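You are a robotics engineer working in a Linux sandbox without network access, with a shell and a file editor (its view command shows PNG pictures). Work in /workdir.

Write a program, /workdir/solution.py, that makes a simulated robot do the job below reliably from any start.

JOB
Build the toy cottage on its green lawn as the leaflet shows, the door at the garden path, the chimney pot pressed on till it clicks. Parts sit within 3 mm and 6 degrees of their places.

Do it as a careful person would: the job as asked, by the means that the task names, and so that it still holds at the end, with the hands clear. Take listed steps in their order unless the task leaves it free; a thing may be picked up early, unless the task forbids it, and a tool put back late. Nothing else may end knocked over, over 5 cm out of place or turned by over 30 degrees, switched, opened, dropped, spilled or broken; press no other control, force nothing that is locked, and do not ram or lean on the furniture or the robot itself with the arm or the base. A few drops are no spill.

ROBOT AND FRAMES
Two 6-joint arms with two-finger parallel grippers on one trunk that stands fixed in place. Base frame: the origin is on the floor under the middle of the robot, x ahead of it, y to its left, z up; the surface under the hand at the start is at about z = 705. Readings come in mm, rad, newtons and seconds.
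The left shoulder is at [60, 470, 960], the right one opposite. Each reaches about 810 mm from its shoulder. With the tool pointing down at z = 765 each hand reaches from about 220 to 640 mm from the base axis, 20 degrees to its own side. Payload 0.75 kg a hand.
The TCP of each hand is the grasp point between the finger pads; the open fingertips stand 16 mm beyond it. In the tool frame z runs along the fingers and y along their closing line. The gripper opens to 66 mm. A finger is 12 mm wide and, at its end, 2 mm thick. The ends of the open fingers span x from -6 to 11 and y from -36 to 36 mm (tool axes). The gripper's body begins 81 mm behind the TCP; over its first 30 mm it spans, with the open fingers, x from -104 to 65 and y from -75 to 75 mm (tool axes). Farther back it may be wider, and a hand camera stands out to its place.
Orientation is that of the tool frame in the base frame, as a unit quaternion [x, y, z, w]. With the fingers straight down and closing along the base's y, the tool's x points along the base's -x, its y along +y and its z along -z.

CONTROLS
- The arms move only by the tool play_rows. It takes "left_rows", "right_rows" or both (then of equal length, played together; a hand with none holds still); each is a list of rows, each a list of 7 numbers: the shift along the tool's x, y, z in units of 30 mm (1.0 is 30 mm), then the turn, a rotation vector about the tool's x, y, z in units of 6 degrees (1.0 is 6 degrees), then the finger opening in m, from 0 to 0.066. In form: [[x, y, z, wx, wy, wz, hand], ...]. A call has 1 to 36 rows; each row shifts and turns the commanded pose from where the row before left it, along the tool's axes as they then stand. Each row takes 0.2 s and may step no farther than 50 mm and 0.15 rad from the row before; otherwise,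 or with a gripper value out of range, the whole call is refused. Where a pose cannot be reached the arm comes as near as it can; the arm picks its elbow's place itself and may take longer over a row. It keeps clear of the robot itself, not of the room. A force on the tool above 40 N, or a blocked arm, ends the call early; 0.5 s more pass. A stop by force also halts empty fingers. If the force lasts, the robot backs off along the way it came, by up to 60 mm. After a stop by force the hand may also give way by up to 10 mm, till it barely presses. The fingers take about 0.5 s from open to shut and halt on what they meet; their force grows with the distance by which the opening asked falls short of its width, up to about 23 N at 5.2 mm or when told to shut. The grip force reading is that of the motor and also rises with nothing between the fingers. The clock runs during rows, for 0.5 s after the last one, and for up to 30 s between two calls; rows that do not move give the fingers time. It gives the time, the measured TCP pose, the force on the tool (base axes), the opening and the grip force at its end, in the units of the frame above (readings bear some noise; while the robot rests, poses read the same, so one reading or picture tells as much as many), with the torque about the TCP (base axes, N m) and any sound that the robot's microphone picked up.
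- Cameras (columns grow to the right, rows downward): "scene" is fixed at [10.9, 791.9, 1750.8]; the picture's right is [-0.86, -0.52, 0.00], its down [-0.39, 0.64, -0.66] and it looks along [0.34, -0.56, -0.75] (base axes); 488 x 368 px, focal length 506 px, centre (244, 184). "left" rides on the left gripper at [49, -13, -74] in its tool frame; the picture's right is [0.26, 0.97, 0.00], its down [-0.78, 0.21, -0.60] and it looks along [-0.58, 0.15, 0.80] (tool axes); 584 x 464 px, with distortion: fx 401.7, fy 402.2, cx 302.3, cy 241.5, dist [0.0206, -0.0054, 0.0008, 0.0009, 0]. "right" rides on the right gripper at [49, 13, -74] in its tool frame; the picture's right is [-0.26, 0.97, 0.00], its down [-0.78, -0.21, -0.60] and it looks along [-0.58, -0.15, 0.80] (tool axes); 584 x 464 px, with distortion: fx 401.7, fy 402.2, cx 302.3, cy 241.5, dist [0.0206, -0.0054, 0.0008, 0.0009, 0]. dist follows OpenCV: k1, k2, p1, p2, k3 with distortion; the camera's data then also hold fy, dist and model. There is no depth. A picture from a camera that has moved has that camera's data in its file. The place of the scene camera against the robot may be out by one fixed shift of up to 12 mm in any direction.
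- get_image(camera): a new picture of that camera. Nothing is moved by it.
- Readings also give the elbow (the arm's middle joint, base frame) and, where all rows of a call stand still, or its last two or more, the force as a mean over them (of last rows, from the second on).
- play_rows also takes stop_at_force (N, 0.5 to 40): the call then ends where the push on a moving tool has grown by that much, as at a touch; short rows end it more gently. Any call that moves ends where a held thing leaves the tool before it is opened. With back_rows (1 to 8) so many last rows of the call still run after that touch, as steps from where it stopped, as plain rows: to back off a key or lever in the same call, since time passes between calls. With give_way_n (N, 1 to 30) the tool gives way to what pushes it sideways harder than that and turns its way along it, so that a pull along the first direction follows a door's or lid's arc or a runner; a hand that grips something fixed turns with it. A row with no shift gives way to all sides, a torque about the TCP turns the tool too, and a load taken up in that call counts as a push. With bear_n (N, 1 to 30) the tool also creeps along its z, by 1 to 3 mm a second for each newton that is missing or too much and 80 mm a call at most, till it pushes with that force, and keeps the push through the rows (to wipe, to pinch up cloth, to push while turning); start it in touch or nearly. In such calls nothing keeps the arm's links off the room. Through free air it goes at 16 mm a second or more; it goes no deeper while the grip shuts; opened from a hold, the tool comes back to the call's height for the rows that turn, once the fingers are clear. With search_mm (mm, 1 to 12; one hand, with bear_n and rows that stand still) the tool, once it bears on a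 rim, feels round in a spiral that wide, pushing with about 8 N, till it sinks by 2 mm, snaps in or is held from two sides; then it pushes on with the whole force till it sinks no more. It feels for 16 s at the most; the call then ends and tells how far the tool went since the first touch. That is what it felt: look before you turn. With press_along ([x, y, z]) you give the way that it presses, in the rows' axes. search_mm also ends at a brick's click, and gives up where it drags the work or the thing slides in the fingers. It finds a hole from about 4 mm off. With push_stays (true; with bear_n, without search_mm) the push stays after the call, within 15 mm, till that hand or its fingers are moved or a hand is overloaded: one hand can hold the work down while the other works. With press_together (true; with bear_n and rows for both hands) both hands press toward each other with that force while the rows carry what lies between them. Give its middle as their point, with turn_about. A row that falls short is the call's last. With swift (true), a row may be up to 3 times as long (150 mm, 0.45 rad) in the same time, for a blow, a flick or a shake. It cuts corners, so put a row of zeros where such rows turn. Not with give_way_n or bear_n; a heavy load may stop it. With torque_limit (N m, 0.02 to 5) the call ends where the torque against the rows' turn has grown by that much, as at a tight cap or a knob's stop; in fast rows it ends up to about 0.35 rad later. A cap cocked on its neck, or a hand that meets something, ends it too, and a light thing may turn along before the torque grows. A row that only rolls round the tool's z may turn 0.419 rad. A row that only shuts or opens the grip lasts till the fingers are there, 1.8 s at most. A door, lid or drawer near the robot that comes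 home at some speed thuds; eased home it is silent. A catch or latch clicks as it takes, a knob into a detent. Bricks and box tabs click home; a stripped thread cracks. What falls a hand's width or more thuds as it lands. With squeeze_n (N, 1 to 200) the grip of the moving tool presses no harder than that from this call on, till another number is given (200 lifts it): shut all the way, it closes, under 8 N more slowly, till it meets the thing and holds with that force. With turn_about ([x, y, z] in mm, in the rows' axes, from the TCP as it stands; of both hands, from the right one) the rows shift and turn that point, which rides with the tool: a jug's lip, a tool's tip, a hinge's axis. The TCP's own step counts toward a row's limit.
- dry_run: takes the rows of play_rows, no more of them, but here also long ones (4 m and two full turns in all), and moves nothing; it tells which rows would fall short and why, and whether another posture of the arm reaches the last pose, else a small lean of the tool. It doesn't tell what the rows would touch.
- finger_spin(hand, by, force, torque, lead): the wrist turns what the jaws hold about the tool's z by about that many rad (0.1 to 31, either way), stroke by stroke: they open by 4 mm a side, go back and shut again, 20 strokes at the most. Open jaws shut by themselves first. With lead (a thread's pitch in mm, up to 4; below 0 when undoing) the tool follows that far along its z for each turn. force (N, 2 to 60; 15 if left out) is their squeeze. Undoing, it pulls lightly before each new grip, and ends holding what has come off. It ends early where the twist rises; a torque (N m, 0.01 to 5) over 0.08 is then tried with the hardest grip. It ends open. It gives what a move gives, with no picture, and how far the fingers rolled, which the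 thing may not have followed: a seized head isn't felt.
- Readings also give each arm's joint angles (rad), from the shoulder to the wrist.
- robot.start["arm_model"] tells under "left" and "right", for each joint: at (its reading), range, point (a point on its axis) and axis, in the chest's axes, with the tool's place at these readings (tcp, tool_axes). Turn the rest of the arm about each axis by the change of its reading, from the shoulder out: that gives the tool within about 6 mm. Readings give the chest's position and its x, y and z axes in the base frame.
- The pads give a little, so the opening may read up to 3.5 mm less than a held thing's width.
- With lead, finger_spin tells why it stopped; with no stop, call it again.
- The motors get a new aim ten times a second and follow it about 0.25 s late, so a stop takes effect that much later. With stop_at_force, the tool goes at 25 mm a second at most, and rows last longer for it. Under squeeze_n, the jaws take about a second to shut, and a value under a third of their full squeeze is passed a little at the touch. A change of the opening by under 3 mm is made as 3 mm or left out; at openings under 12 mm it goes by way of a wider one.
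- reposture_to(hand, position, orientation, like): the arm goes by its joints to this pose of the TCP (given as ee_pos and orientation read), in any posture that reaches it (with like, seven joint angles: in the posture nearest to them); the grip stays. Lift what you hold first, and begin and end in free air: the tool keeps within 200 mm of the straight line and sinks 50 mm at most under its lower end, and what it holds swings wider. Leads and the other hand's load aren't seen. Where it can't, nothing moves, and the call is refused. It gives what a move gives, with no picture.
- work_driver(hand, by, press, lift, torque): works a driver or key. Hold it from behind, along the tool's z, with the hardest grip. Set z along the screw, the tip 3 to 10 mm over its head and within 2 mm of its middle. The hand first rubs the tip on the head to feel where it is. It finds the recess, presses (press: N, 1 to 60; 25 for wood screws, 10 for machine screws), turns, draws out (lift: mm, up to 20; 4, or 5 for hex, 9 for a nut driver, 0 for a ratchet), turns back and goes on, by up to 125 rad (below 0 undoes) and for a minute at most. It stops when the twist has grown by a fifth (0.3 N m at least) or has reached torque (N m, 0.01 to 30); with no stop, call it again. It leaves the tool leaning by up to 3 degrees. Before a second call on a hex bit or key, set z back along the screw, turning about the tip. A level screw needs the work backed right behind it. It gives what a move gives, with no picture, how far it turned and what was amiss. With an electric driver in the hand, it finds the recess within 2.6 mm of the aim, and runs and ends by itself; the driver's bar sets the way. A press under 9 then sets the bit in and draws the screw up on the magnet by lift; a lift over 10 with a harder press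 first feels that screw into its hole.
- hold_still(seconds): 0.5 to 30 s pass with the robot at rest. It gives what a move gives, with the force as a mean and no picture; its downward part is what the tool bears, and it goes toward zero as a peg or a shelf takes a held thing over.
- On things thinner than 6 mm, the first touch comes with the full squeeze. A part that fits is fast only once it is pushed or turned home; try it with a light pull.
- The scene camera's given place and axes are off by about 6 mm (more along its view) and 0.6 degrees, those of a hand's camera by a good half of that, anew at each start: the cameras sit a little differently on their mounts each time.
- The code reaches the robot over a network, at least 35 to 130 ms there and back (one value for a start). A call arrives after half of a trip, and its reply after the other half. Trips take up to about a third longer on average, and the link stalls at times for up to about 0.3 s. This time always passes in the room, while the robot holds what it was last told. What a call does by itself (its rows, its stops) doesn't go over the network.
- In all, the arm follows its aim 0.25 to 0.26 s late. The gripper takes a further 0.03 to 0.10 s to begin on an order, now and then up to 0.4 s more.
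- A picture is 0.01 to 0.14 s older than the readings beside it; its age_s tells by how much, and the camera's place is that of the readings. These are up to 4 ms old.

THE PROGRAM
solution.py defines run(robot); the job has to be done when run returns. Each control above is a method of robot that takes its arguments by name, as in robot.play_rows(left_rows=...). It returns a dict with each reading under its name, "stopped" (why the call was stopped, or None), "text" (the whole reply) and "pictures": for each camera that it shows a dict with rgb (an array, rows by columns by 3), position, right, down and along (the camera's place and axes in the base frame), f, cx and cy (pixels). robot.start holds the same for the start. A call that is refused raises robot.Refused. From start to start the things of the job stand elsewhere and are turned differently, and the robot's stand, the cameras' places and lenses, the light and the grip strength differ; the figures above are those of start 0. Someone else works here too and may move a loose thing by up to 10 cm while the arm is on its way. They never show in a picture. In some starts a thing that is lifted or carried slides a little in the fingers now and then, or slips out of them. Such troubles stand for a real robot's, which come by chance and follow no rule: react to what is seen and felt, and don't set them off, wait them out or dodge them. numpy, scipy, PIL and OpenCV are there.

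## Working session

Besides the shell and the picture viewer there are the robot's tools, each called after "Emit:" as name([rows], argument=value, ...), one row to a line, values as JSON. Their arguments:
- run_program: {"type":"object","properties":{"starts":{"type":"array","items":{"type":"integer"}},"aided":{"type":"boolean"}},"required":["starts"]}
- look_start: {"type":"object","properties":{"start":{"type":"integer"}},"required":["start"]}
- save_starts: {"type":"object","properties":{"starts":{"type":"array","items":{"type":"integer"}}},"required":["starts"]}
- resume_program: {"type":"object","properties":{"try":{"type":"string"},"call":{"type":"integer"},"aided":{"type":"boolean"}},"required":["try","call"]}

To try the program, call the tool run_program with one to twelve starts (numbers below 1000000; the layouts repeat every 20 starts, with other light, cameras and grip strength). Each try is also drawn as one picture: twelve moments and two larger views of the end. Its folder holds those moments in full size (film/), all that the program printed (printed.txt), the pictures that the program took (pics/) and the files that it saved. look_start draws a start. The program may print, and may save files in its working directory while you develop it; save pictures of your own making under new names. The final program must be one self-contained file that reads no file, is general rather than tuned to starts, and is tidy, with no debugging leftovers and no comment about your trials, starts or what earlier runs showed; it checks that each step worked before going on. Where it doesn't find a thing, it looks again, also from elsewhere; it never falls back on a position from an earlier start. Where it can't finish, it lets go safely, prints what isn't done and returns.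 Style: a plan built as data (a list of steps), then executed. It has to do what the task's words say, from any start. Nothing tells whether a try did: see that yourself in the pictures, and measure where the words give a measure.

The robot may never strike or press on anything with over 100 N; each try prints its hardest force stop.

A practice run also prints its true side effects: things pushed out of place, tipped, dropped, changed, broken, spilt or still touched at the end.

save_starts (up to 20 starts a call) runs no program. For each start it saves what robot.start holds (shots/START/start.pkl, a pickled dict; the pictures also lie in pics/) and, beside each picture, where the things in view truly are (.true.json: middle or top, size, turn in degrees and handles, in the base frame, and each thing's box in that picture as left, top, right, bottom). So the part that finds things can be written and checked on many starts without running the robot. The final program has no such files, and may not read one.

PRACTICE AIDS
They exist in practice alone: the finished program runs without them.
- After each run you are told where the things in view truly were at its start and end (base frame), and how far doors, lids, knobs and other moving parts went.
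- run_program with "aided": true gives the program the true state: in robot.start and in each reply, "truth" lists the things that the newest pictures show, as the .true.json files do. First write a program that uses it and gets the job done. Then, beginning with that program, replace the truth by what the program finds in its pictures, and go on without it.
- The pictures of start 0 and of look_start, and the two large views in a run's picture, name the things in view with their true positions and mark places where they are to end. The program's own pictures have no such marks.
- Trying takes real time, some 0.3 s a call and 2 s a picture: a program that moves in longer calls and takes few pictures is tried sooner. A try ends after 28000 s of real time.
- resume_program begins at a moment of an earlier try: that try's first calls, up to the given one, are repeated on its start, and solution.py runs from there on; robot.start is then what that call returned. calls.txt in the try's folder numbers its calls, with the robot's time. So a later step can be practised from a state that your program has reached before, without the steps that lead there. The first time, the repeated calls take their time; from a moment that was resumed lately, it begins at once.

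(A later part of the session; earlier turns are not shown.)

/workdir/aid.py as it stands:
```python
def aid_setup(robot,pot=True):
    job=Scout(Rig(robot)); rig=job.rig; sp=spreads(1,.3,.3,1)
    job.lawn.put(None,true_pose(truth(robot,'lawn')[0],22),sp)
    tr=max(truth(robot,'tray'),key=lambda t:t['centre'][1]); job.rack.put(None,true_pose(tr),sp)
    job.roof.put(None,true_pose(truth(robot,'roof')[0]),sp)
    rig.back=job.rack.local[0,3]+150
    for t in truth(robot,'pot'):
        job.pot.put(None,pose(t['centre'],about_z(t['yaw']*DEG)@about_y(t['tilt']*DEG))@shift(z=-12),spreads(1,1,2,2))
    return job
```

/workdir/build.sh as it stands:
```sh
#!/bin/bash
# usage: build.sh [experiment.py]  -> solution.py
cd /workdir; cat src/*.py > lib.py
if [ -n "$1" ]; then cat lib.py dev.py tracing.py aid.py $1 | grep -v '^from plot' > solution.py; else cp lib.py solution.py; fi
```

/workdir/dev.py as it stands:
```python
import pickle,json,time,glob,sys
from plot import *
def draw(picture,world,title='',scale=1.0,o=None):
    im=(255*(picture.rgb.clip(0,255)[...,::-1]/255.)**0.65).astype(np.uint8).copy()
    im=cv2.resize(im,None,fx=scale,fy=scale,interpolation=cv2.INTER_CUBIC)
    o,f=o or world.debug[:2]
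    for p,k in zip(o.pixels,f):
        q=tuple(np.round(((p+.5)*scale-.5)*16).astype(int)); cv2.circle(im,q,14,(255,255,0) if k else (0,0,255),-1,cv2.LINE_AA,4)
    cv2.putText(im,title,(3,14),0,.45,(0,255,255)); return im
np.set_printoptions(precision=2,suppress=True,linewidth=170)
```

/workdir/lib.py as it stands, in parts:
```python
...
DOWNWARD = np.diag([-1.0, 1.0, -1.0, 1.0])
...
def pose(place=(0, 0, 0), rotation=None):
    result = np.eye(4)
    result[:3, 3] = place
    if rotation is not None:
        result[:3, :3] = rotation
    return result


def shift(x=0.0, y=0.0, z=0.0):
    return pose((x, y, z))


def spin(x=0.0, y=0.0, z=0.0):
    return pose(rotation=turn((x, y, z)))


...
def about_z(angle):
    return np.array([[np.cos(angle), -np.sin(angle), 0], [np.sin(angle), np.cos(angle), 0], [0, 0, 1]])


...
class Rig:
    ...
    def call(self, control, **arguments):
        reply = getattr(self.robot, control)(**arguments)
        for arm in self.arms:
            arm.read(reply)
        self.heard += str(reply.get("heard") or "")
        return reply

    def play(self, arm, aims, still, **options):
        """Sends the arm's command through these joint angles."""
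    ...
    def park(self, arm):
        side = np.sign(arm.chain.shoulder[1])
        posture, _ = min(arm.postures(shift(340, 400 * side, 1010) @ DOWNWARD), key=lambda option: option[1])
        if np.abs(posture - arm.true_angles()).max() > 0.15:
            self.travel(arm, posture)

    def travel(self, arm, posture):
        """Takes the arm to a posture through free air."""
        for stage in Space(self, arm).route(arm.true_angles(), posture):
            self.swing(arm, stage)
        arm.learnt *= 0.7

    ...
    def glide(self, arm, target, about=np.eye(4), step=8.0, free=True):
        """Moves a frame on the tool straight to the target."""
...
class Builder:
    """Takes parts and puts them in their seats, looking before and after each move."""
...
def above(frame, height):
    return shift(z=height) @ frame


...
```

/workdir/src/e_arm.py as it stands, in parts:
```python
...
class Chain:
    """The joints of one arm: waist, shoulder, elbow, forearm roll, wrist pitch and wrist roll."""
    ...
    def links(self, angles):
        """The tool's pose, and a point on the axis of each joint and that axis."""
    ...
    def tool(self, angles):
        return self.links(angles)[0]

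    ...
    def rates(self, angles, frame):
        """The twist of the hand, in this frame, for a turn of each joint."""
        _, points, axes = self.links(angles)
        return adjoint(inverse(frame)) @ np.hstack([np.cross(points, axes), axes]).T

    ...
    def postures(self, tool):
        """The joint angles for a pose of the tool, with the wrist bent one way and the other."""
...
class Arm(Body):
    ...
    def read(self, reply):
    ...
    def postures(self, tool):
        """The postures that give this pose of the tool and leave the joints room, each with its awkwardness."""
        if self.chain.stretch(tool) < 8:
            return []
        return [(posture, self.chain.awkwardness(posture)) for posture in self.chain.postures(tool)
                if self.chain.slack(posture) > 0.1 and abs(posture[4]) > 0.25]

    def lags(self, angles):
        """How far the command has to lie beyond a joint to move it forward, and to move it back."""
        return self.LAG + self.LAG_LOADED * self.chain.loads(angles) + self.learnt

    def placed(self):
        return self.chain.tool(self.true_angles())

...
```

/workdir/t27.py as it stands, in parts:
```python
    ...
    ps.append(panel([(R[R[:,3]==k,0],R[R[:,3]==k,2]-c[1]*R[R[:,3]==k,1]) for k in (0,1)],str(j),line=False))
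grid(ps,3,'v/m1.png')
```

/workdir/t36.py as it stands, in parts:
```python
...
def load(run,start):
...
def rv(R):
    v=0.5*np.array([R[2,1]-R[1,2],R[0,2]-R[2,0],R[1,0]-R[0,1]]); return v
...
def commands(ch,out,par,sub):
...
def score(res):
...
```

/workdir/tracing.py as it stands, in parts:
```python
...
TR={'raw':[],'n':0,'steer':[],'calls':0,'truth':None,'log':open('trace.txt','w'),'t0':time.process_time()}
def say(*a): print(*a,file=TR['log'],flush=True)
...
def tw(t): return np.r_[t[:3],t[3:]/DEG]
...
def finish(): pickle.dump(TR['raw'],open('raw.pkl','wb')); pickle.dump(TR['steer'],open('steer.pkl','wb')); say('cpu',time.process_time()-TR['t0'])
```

```bash
cd /workdir && cat > t37.py <<'E'
from t36 import *
for run,s in (('018_start4',4),('018_start1',1),('016_start1',1)):
    ch,o=load(run,s); res=commands(ch,o,(0.001,1,1e-6,1e-6),1); e,P=score(res); print(run,len(res),e); print(P.T)
    E=[];M=[];X=[]
    for C,q0,q1,L in res:
        q=q0.copy(); hi=(P[:,0]+P[:,1]*L)*1e-3; lo=(P[:,2]+P[:,3]*L)*1e-3
        for c in C: q=np.clip(q,c-hi,c-lo)
        d=q1-q; E.append(d*1e3); M.append(np.abs(q-q0)>2e-3)
        t=ch.tool(q1); J=ch.rates(q1,pose(t[:3,3],about_z(-q1[0]))); X.append(tw(J@d))
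    E=np.array(E);M=np.array(M);X=np.array(X); k=M[:,1]&M[:,2]&M[:,4]
    print('all moving',k.sum(),'std',E[k].std(0),'cart (radial,tang,z)',X[k].std(0)); print(np.corrcoef(E[k][:,[1,2,4]].T))
    k=~M[:,4]; print('pitch still',k.sum(),E[k].std(0),X[k].std(0)); print(np.corrcoef(E[k][:,[1,2,4]].T))
    k=M[:,1]&M[:,2]&M[:,4]
    if s==4:
        for (C,q0,q1,L),d,x,kk in zip(res,E,X,k):
            if kk: print(len(C),np.round((q1-q0)[[1,2,4]]*1e3),d[[1,2,4]],x[[0,2,4]])
E
python3 t37.py
```

```text
018_start4 151 [0.68 1.53 2.53 1.25 2.28 1.99]
[[  3.14   9.19   2.16   2.01   5.72   3.04]
 [  0.   -16.47  -2.66  -4.7    0.13  15.85]
 [ -3.07  -7.06 -19.    -2.91  -3.68  -1.39]
 [  0.   -50.27   7.9   -9.59  -3.23  11.66]]Traceback (most recent call last):
  File "/workdir/t37.py", line 9, in <module>
    t=ch.tool(q1); J=ch.rates(q1,pose(t[:3,3],about_z(-q1[0]))); X.append(tw(J@d))
                                                                          ^^
NameError: name 'tw' is not defined. Did you mean: 't'?
```

```bash
cd /workdir && sed -i '1a tw=lambda t: np.r_[t[:3],t[3:]*1e3]' t37.py && python3 t37.py
```

```text
018_start4 151 [0.68 1.53 2.53 1.25 2.28 1.99]
[[  3.14   9.19   2.16   2.01   5.72   3.04]
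 [  0.   -16.47  -2.66  -4.7    0.13  15.85]
 [ -3.07  -7.06 -19.    -2.91  -3.68  -1.39]
 [  0.   -50.27   7.9   -9.59  -3.23  11.66]]
all moving 60 std [0.98 2.38 3.87 2.18 3.81 2.87] cart (radial,tang,z) [0.72 0.48 1.07 1.65 2.78 2.44]
[[ 1.   -0.56  0.3 ]
 [-0.56  1.   -0.75]
 [ 0.3  -0.75  1.  ]]
pitch still 78 [0.91 1.74 2.76 1.38 2.52 2.44] [0.61 0.43 0.98 1.23 2.46 2.07]
[[ 1.   -0.35  0.26]
 [-0.35  1.   -0.69]
 [ 0.26 -0.69  1.  ]]
5 [ 49.  14. -65.] [-1.36 -0.49  1.01] [ 0.14  0.62 -0.6 ]
5 [ 55.   8. -58.] [-1.28 -1.4   1.31] [ 0.47  0.72 -1.93]
9 [-105.  -15.  117.] [-5.66  6.57 -4.23] [-0.82  0.55 -2.01]
5 [ 27.  17. -28.] [0.11 3.41 2.49] [-1.53 -1.62  6.35]
4 [ 19.   5. -19.] [ 0.14 -0.78  2.58] [-0.27  0.02  1.88]
3 [ 24. -20.   7.] [-3.35 -0.43 -2.24] [ 1.    2.36 -5.46]
8 [-69. -22.  91.] [-1.35  2.77  0.34] [-0.66 -0.23  2.28]
6 [ 58.  14. -68.] [ 3.01 -2.81 -0.48] [ 0.86 -0.44 -0.46]
5 [ 56.  14. -68.] [ 0.12  0.77 -0.56] [-0.23 -0.14  0.57]
9 [-113.  -30.  138.] [ 1.89 -0.25  0.72] [-0.43 -0.88  4.11]
5 [ 23.  26. -52.] [ 2.   -1.09 -1.08] [ 0.21 -0.79 -0.31]
2 [-3. -1.  0.] [ 3.91 -4.48  4.1 ] [-0.08 -1.08  3.17]
4 [ 21.   0. -17.] [ 3.78 -2.7   4.09] [-0.58 -1.66  5.1 ]
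8 [-55. -45.  99.] [ 1.63 -2.83  3.84] [-0.22 -0.27  3.14]
6 [ 51.  16. -63.] [ 4.9  -5.4   0.32] [ 1.28 -0.81 -0.16]
5 [ 45.   9. -56.] [ 1.82  0.25 -1.16] [-0.14 -0.85  0.86]
9 [-95. -26. 121.] [-3.01  6.06 -3.21] [-1.16 -0.21 -0.2 ]
5 [ 32.  19. -47.] [ 2.11 -2.    5.56] [-0.77 -0.55  5.46]
5 [ 19.  15. -25.] [-3.56 11.26 -3.24] [-2.48 -1.19  4.47]
3 [ 32. -31.  13.] [-2.7  -1.25  4.73] [-0.18  1.7   0.83]
8 [-68. -32. 100.] [-2.14  3.61  0.86] [-0.98  0.09  2.52]
6 [ 39.  23. -65.] [ 0.65 -1.97  0.48] [ 0.49  0.21 -1.  ]
5 [ 41.  24. -65.] [-1.31  4.31 -2.58] [-0.82 -0.45  0.28]
8 [-81. -33. 118.] [-0.72  4.94 -0.48] [-1.44 -0.99  3.85]
4 [ 38.  21. -63.] [ 4.28  3.86 -5.88] [-0.7  -3.18  2.23]
3 [ 16.   5. -21.] [0.81 0.21 2.39] [-0.66 -0.48  3.37]
3 [ 12.  13. -29.] [-3.94  7.23 -4.02] [-1.11  0.06 -0.65]
8 [-71. -40. 110.] [-0.52 -6.19  6.1 ] [ 0.79  1.98 -0.71]
6 [ 51.  23. -75.] [-2.21  3.01 -1.76] [-0.4   0.3  -1.71]
5 [ 66.   7. -72.] [-0.97  2.48 -4.22] [-0.09 -0.14 -2.17]
9 [-119.  -22.  139.] [-1.44  0.41 -0.8 ] [ 0.27  0.48 -1.63]
5 [ -47.  142. -155.] [ 3.02 -7.93 13.27] [-0.64  0.42  8.3 ]
2 [ -6.  11. -15.] [-0.78  1.43 -0.73] [-0.19 -0.01 -0.18]
3 [-7. -9. 10.] [-1.8  -3.73  6.83] [-0.23  1.93  1.48]
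3 [  7.  21. -30.] [1.68 0.59 0.25] [-0.36 -1.16  2.69]
3 [ -9.  18. -11.] [ 4.03 -3.89 -0.89] [ 0.95 -0.92 -0.76]
4 [ 53. -90.  91.] [-1.29  6.25 -2.08] [-1.19 -1.2   2.64]
2 [ 30. -32.  19.] [-0.7   5.27 -0.17] [-1.33 -1.25  4.19]
4 [ 12.  16. -30.] [ 1.58  2.53 -2.59] [-0.35 -1.62  1.42]
5 [ 31.  26. -62.] [ 1.22 -0.99 -4.15] [ 0.98 -0.23 -4.1 ]
6 [ 37.  18. -51.] [ 2.08 -3.63  1.5 ] [ 0.53 -0.1  -0.06]
3 [ 12.  10. -24.] [-2.77 -0.13  1.47] [ 0.2   1.61 -1.97]
8 [-65. -27.  90.] [-1.65  8.52 -7.58] [-0.81 -1.52 -0.51]
3 [-3.  4. -4.] [ 0.24 -0.45 -2.03] [ 0.56  0.02 -2.21]
5 [ 65.  20. -93.] [-0.13  0.09  3.18] [-0.62  0.03  2.97]
5 [  87.   14. -101.] [ 1.64  2.36 -2.89] [-0.81 -0.84  1.2 ]
9 [-153.  -29.  187.] [ 1.66  0.21 -3.41] [ 0.39 -0.5  -1.49]
5 [ -5.  73. -94.] [-2.45  3.95 -4.95] [ 0.05  0.13 -3.45]
3 [ 4. -5.  5.] [0.47 0.78 0.58] [-0.36 -0.47  1.62]
4 [ 14.  10. -17.] [ 3.37  2.04 -0.61] [-0.73 -2.31  4.72]
4 [ 16. -25.  20.] [-0.85  0.6   2.05] [-0.53  0.23  1.88]
3 [  9.  14. -28.] [-0.6   0.37  3.03] [-0.66  0.19  3.03]
6 [ 35.  24. -60.] [ 0.4  -3.02  4.32] [0.04 0.62 1.86]
6 [ 40.  19. -57.] [ 1.79 -3.4   5.67] [-0.26  0.01  4.07]
3 [ 18.   2. -19.] [ 0.98 -7.84 10.67] [0.36 1.57 3.87]
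8 [-67. -39. 108.] [ 2.63 -5.43  4.95] [0.42 0.17 2.02]
5 [ 48.  -3. -38.] [-5.66  0.44 -1.3 ] [ 1.08  2.08 -4.91]
2 [4. 0. 2.] [-1.78  3.04 -1.93] [-0.28  0.04 -2.15]
9 [-98.   3.  79.] [ 2.23 -3.49  4.34] [-0.03  0.19  2.56]
8 [-116.   51.   66.] [ 1.55  2.32 -0.19] [-0.51 -1.82  3.76]
018_start1 34 [0.93 1.66 2.04 1.14 1.81 1.98]
[[  3.36   5.75   1.21   3.77   3.9    2.9 ]
 [  0.   -15.5    0.59   1.84   3.66  -1.29]
 [ -2.03  -5.89 -12.93  -1.97  -5.67  -3.55]
 [  0.   -49.23   2.65   7.78   9.     0.37]]
all moving 13 std [1.54 2.14 2.9  1.95 2.88 3.8 ] cart (radial,tang,z) [0.63 0.47 1.16 1.52 2.42 2.44]
[[ 1.   -0.18 -0.05]
 [-0.18  1.   -0.76]
 [-0.05 -0.76  1.  ]]
pitch still 18 [0.79 1.98 2.79 1.31 2.38 1.61] [0.45 0.34 0.68 1.22 2.12 1.53]
[[ 1.   -0.75  0.72]
 [-0.75  1.   -0.85]
 [ 0.72 -0.85  1.  ]]Traceback (most recent call last):
  File "/workdir/t37.py", line 4, in <module>
    ch,o=load(run,s); res=commands(ch,o,(0.001,1,1e-6,1e-6),1); e,P=score(res); print(run,len(res),e); print(P.T)
         ~~~~^^^^^^^
  File "/workdir/t36.py", line 4, in load
    st=pickle.load(open('shots/%d/start.pkl'%start,'rb')); R=pickle.load(open(glob.glob('runs/%s/raw.pkl'%run)[0],'rb'))
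                                                                              ~~~~~~~~~~~~~~~~~~~~~~~~~~~~~~~~^^^
IndexError: list index out of range
```

```bash
cd /workdir && cat > t38.py <<'E'
from t36 import *
import t36
def ik2(ch,T,q,lam,w,tp,tr,al,minit,maxit):
    for it in range(maxit):
        t,P,A=ch.links(q); ep=(T[:3,3]-t[:3,3])/1000; er=rv(T[:3,:3]@t[:3,:3].T)
        if it>=minit and np.linalg.norm(ep)<tp and np.linalg.norm(er)<tr: break
        J=np.vstack([np.cross(A,t[:3,3]-P).T/1000,w*A.T]); q=q+al*J.T@np.linalg.solve(J@J.T+lam**2*np.eye(6),np.r_[ep,w*er])
    return q
t36.ik=ik2
D=[load('017_start1',1)]
def ev(par,sub): return score(sum([commands(ch,o,par,sub) for ch,o in D],[]))
print('exact',*ev((0.001,1,1e-6,1e-6,1,0,20),1))
rng=np.random.default_rng(int(sys.argv[1])); out=[]; t0=time.time()
while time.time()-t0<100:
    par=(rng.choice([.01,.02,.03,.05,.07,.1,.14,.2,.3]),rng.choice([.1,.2,.3,.5,1]),rng.choice([3e-4,5e-4,1e-3,1.5e-3,2e-3,3e-3,5e-3]),rng.choice([.003,.005,.01,.02,.05]),rng.choice([.5,.7,1,1]),rng.choice([0,0,1]),rng.choice([1,2,3,50,50,50])); sub=rng.choice([1,2,2,4])
    e,P=ev(par,sub); out.append((e.sum(),np.array(par).tolist(),sub,e,P[[1,2,4]].ravel()))
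print(len(out))
for o in sorted(out,key=lambda o:o[0])[:10]: print('%.2f'%o[0],*o[1:4]); 
print(min(out,key=lambda o:o[0])[4])
E
export OMP_NUM_THREADS=1; python3 t38.py 1 > /tmp/a.txt & python3 t38.py 2 > /tmp/b.txt; wait; cat /tmp/a.txt /tmp/b.txt
```

```text
exact [0.3  0.78 1.   0.36 1.81 0.4 ] [[  1.14   0.    -4.72   0.  ]
 [ -1.38  -4.93 -25.73 -24.02]
 [ -1.6    0.85  -7.01  -2.74]
 [  3.02   0.86  -0.71   0.06]
 [  3.38   1.19  -4.91  -9.55]
 [ -0.49   0.1   -8.27   0.  ]]
1745
4.46 [0.1, 0.3, 0.0005, 0.005, 1.0, 0.0, 2.0] 4 [0.3  0.75 1.05 0.37 1.61 0.39]
4.48 [0.1, 0.2, 0.0005, 0.005, 1.0, 0.0, 3.0] 4 [0.3  0.77 1.08 0.37 1.56 0.39]
4.49 [0.1, 0.5, 0.001, 0.02, 1.0, 0.0, 2.0] 2 [0.3  0.76 1.06 0.36 1.61 0.39]
4.54 [0.03, 0.1, 0.0005, 0.05, 1.0, 0.0, 50.0] 4 [0.3  0.77 1.02 0.36 1.69 0.39]
4.54 [0.03, 0.1, 0.0005, 0.02, 1.0, 0.0, 1.0] 4 [0.3  0.77 1.02 0.36 1.69 0.39]
4.55 [0.02, 0.2, 0.001, 0.05, 1.0, 0.0, 2.0] 4 [0.41 0.78 1.   0.36 1.6  0.4 ]
4.55 [0.02, 0.2, 0.001, 0.02, 1.0, 0.0, 50.0] 4 [0.41 0.78 1.   0.36 1.6  0.4 ]
4.55 [0.02, 0.2, 0.001, 0.01, 1.0, 0.0, 50.0] 4 [0.41 0.78 1.   0.36 1.6  0.4 ]
4.55 [0.03, 0.3, 0.001, 0.05, 1.0, 0.0, 50.0] 4 [0.41 0.78 1.   0.36 1.59 0.4 ]
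4.55 [0.05, 0.1, 0.001, 0.05, 1.0, 0.0, 2.0] 4 [0.41 0.77 1.07 0.37 1.53 0.39]
[ -0.91  -6.13 -26.47 -22.2    2.31  -4.85  -6.05  -3.14  -1.35  34.41  -3.92  -5.4 ]
exact [0.3  0.78 1.   0.36 1.81 0.4 ] [[  1.14   0.    -4.72   0.  ]
 [ -1.38  -4.93 -25.73 -24.02]
 [ -1.6    0.85  -7.01  -2.74]
 [  3.02   0.86  -0.71   0.06]
 [  3.38   1.19  -4.91  -9.55]
 [ -0.49   0.1   -8.27   0.  ]]
1769
4.49 [0.1, 0.3, 0.001, 0.05, 1.0, 0.0, 50.0] 2 [0.3  0.78 1.07 0.37 1.58 0.39]
4.55 [0.01, 0.1, 0.001, 0.05, 1.0, 0.0, 50.0] 4 [0.41 0.78 0.99 0.36 1.6  0.4 ]
4.55 [0.01, 0.1, 0.001, 0.05, 1.0, 0.0, 50.0] 4 [0.41 0.78 0.99 0.36 1.6  0.4 ]
4.55 [0.05, 0.1, 0.001, 0.05, 1.0, 0.0, 50.0] 4 [0.41 0.77 1.07 0.37 1.53 0.39]
4.55 [0.02, 0.3, 0.001, 0.01, 1.0, 0.0, 50.0] 4 [0.41 0.78 0.99 0.36 1.6  0.4 ]
4.55 [0.02, 0.5, 0.001, 0.05, 1.0, 0.0, 3.0] 4 [0.41 0.78 0.99 0.36 1.61 0.4 ]
4.56 [0.1, 1.0, 0.001, 0.01, 1.0, 0.0, 50.0] 4 [0.41 0.74 1.07 0.36 1.58 0.39]
4.57 [0.05, 0.2, 0.0005, 0.003, 1.0, 0.0, 1.0] 4 [0.3  0.77 1.02 0.36 1.72 0.39]
4.57 [0.07, 0.3, 0.0005, 0.05, 1.0, 0.0, 50.0] 4 [0.3  0.76 1.03 0.36 1.72 0.39]
4.57 [0.03, 0.1, 0.001, 0.05, 1.0, 0.0, 50.0] 2 [0.3  0.77 1.04 0.37 1.69 0.4 ]
[  0.3   -8.1  -26.92 -20.73  10.27 -16.16  -5.39  -3.11  -1.97  40.17  -3.81   3.3 ]
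```

```bash
cd /workdir && cat > ex14.py <<'E'
def run(robot):
  try:
    job=aid_setup(robot); rig=job.rig; b=Builder(job); L=job.lawn; arm=rig.left
    TR['quiet']=True
    rig.park(rig.right)
    T=L.placed()@shift(-55,40,130)
    goto=lambda T: rig.travel(arm,min(arm.postures(T),key=lambda o:o[1])[0])
    goto(pose(T[:3,3])@spin(z=-.7)@DOWNWARD)
    rig.glide(arm,above(arm.placed(),-10))
    rig.play(arm,[arm.angles+arm.lags(arm.angles).mean(0)],1)
    for j,a,n in ((4,1.5,24),(5,2,16),(0,.7,18),(2,1.2,22)):
        a0=arm.aim.copy()
        for d in list(range(1,n+1))+list(range(n-1,-1,-1)):
            g=a0.copy(); g[j]+=d*a*1e-3; rig.play(arm,[g],1)
  except Exception:
    import traceback; say(traceback.format_exc())
  finally: finish()
E
./build.sh ex14.py
```

```text
(no output)
```

Emit:
run_program(starts=[1], aided=true)

```text
start 1: the program ran to its end; ended at 172 s after 164 calls; force stops 0; side effects: none; picture: runs/019_start1/film.png
truly, at the start (base frame, mm): cottage lawn middle [355.0, 84.0, 716.0], turned -83.0 degrees; grooved corner post middle [253.0, 271.0, 760.0], turned -93.0 degrees; grooved corner post middle [305.0, 268.0, 760.0], turned -93.0 degrees; grooved corner post middle [357.0, 266.0, 760.0], turned -93.0 degrees; grooved corner post middle [409.0, 263.0, 760.0], turned -93.0 degrees; cottage blue window panel middle [365.0, 406.0, 748.0], turned -93.0 degrees; cottage short side panel middle [257.0, 411.0, 748.0], turned -93.0 degrees; cottage short side panel middle [419.0, 403.0, 748.0], turned -93.0 degrees; cottage yellow door panel middle [311.0, 408.0, 748.0], turned -93.0 degrees; cottage roof middle [305.0, -269.0, 752.0], turned 138.0 degrees; chimney pot middle [347.0, -426.0, 714.0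], turned 89.0 degrees; wooden play tray middle [336.0, 362.0, 716.0], turned -93.0 degrees; blue stacking ring middle [535.0, -170.0, 714.0], turned -90.0 degrees; wooden play tray middle [314.0, -242.0, 712.0], turned -88.0 degrees; green stacking ring middle [615.0, -115.0, 714.0], turned -90.0 degrees; leaflet middle [655.0, 186.0, 838.0], turned -87.0 degrees
truly, at the end (base frame, mm): cottage lawn middle [355.0, 84.0, 716.0], turned -83.0 degrees; grooved corner post middle [253.0, 271.0, 760.0], turned -93.0 degrees; grooved corner post middle [305.0, 268.0, 760.0], turned -93.0 degrees; grooved corner post middle [357.0, 266.0, 760.0], turned -93.0 degrees; grooved corner post middle [409.0, 263.0, 760.0], turned -93.0 degrees; cottage blue window panel middle [365.0, 406.0, 748.0], turned -93.0 degrees; cottage short side panel middle [257.0, 411.0, 748.0], turned -93.0 degrees; cottage short side panel middle [419.0, 403.0, 748.0], turned -93.0 degrees; cottage yellow door panel middle [311.0, 408.0, 748.0], turned -93.0 degrees; cottage roof middle [305.0, -269.0, 752.0], turned 138.0 degrees; chimney pot middle [347.0, -426.0, 714.0], turned 89.0 degrees; wooden play tray middle [336.0, 362.0, 716.0], turned -93.0 degrees; leaflet middle [655.0, 186.0, 838.0], turned -87.0 degrees; wooden play tray middle [314.0, -242.0, 712.0], turned -88.0 degrees; green hexagon block middle [558.0, -399.0, 724.0], turned -39.0 degrees; green stacking ring middle [615.0, -115.0, 714.0], turned -90.0 degrees
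```

```bash
cd /workdir && cat > t39.py <<'E'
from fit import *
R=pickle.load(open(glob.glob('runs/019*/raw.pkl')[0],'rb'))
A=np.array([r[3][0][0] for r in R[3:]]);Q=np.array([r[3][0][1] for r in R[3:]])
A=(A-Q[0])*1e3;Q=(Q-Q[0])*1e3
im=np.full((1200,1400,3),255,np.uint8)
for j in range(6):
    y0=100+200*j; sc=4; m=(A[:,j].max()+A[:,j].min())/2 if j!=1 else -10
    cv2.putText(im,'j%d'%j,(0,y0),0,.5,(0,0,0))
    for g in range(-20,21,10): cv2.line(im,(30,y0+g*sc),(1400,y0+g*sc),(225,225,225))
    for X,c in ((A,(0,0,255)),(Q,(255,0,0))):
        p=np.c_[30+np.arange(len(X))*8.4,y0-(X[:,j]-m)*sc].astype(np.int32); cv2.polylines(im,[p],False,c); [cv2.circle(im,tuple(map(int,x)),2,c,-1) for x in p]
cv2.imwrite('v/m1.png',im)
E
python3 t39.py
```

```text
(no output)
```

View /workdir/v/m1.png

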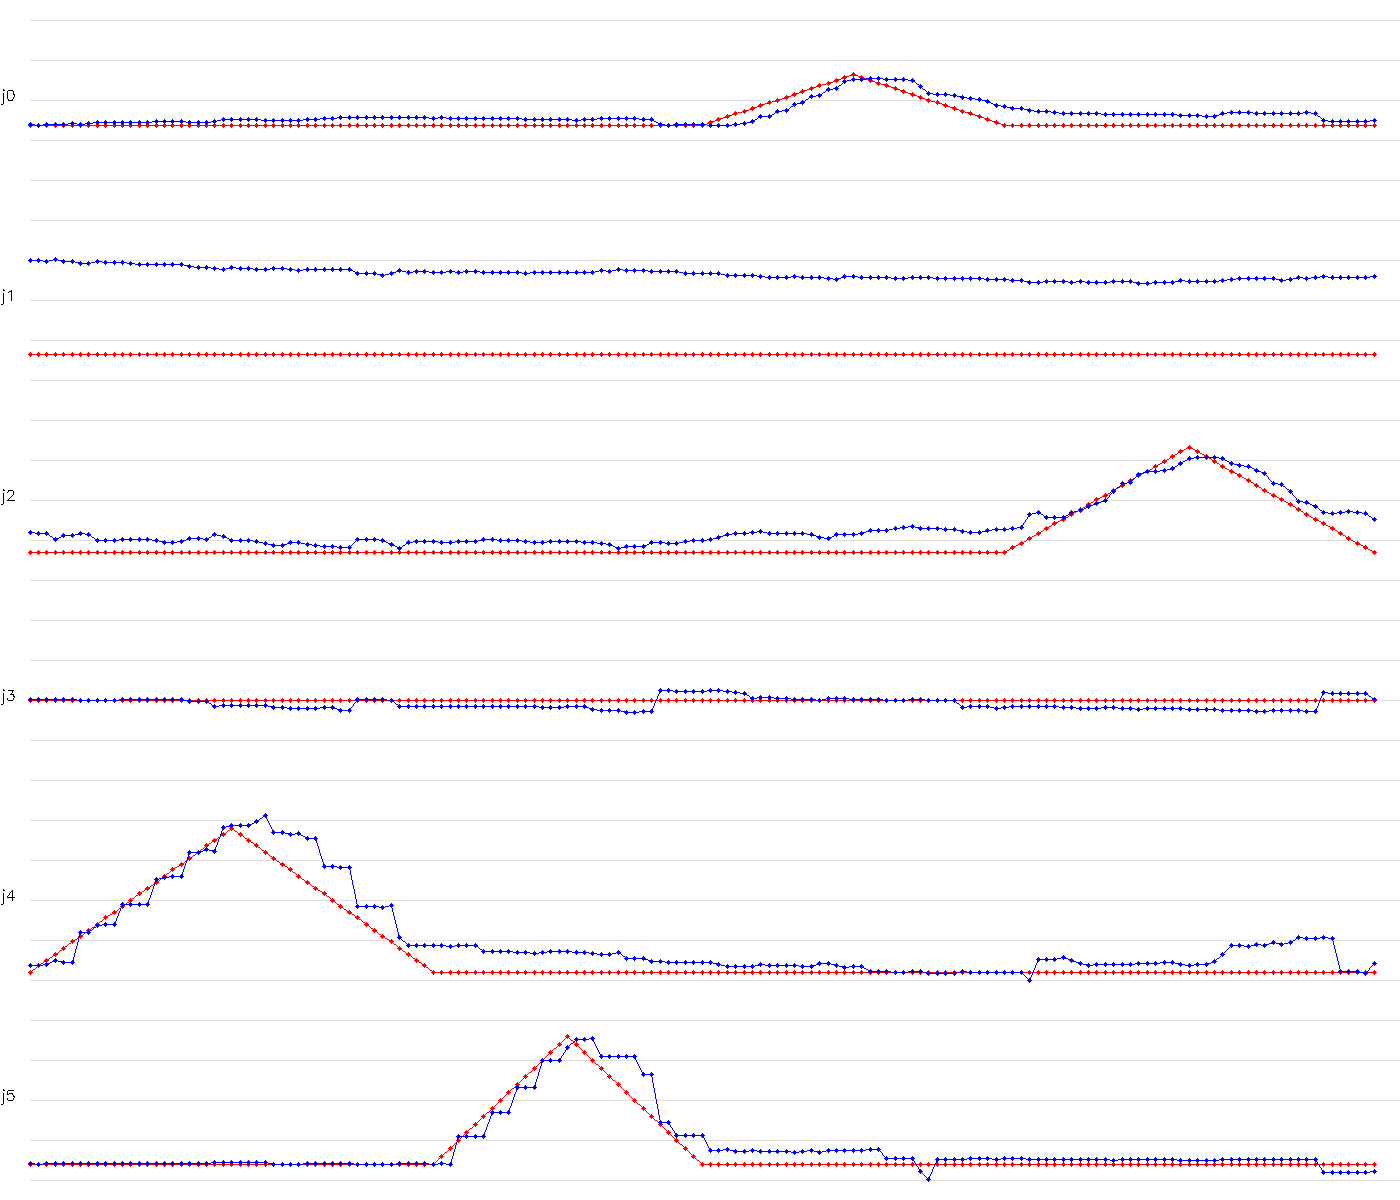

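```bash
cd /workdir && python3 - <<'E'
s=open('ex14.py').read()
s=s.replace("g[j]+=d*a*1e-3; rig.play(arm,[g],1)","g[j]+=d*a*1e-3; jump(g)")
s=s.replace("    for j,a,n in","""    def jump(aim):
        tool, like = arm.chain.tool(aim), np.zeros(7); like[Chain.JOINTS] = aim * arm.chain.signs; arm.aim=aim
        rig.call("reposture_to", hand=arm.name, position=tool[:3, 3].tolist(), like=like.tolist(), orientation=Rotation.from_matrix(tool[:3, :3]).as_quat().tolist())
    for j,a,n in""").replace("((4,1.5,24),(5,2,16),(0,.7,18),(2,1.2,22))","((4,1.5,20),(5,2,12),(2,1.2,18))")
open('ex15.py','w').write(s)
E
./build.sh ex15.py
```

```text
(no output)
```

Emit:
run_program(starts=[1], aided=true)

```text
start 1: the program ran to its end; ended at 90 s after 104 calls; force stops 0; side effects: none; picture: runs/020_start1/film.png
truly, at the start (base frame, mm): cottage lawn middle [355.0, 84.0, 716.0], turned -83.0 degrees; grooved corner post middle [253.0, 271.0, 760.0], turned -93.0 degrees; grooved corner post middle [305.0, 268.0, 760.0], turned -93.0 degrees; grooved corner post middle [357.0, 266.0, 760.0], turned -93.0 degrees; grooved corner post middle [409.0, 263.0, 760.0], turned -93.0 degrees; cottage blue window panel middle [365.0, 406.0, 748.0], turned -93.0 degrees; cottage short side panel middle [257.0, 411.0, 748.0], turned -93.0 degrees; cottage short side panel middle [419.0, 403.0, 748.0], turned -93.0 degrees; cottage yellow door panel middle [311.0, 408.0, 748.0], turned -93.0 degrees; cottage roof middle [305.0, -269.0, 752.0], turned 138.0 degrees; chimney pot middle [347.0, -426.0, 714.0], turned 89.0 degrees; wooden play tray middle [336.0, 362.0, 716.0], turned -93.0 degrees; blue stacking ring middle [535.0, -170.0, 714.0], turned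 -90.0 degrees; wooden play tray middle [314.0, -242.0, 712.0], turned -88.0 degrees; green stacking ring middle [615.0, -115.0, 714.0], turned -90.0 degrees; leaflet middle [655.0, 186.0, 838.0], turned -87.0 degrees
truly, at the end (base frame, mm): cottage lawn middle [355.0, 84.0, 716.0], turned -83.0 degrees; grooved corner post middle [253.0, 271.0, 760.0], turned -93.0 degrees; grooved corner post middle [305.0, 268.0, 760.0], turned -93.0 degrees; grooved corner post middle [357.0, 266.0, 760.0], turned -93.0 degrees; grooved corner post middle [409.0, 263.0, 760.0], turned -93.0 degrees; cottage blue window panel middle [365.0, 406.0, 748.0], turned -93.0 degrees; cottage short side panel middle [257.0, 411.0, 748.0], turned -93.0 degrees; cottage short side panel middle [419.0, 403.0, 748.0], turned -93.0 degrees; cottage yellow door panel middle [311.0, 408.0, 748.0], turned -93.0 degrees; cottage roof middle [305.0, -269.0, 752.0], turned 138.0 degrees; chimney pot middle [347.0, -426.0, 714.0], turned 89.0 degrees; wooden play tray middle [336.0, 362.0, 716.0], turned -93.0 degrees; leaflet middle [655.0, 186.0, 838.0], turned -87.0 degrees; wooden play tray middle [314.0, -242.0, 712.0], turned -88.0 degrees; green hexagon block middle [558.0, -399.0, 724.0], turned -39.0 degrees; green stacking ring middle [615.0, -115.0, 714.0], turned -90.0 degrees
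```

```bash
cd /workdir && sed -i 's/019/020/; s/1200,1400/1200,950/' t39.py && python3 t39.py; tail -3 runs/020*/calls.txt; tail -3 runs/020*/trace.txt
```

```text
102 87.9 s reposture_to
103 88.8 s reposture_to
104 89.6 s reposture_to
  match d001 call 0 left finger 0.78/68 finger 0.97/75
  match d002 call 0 right finger 0.97/71 finger 1.00/68
cpu 0.447292407
```

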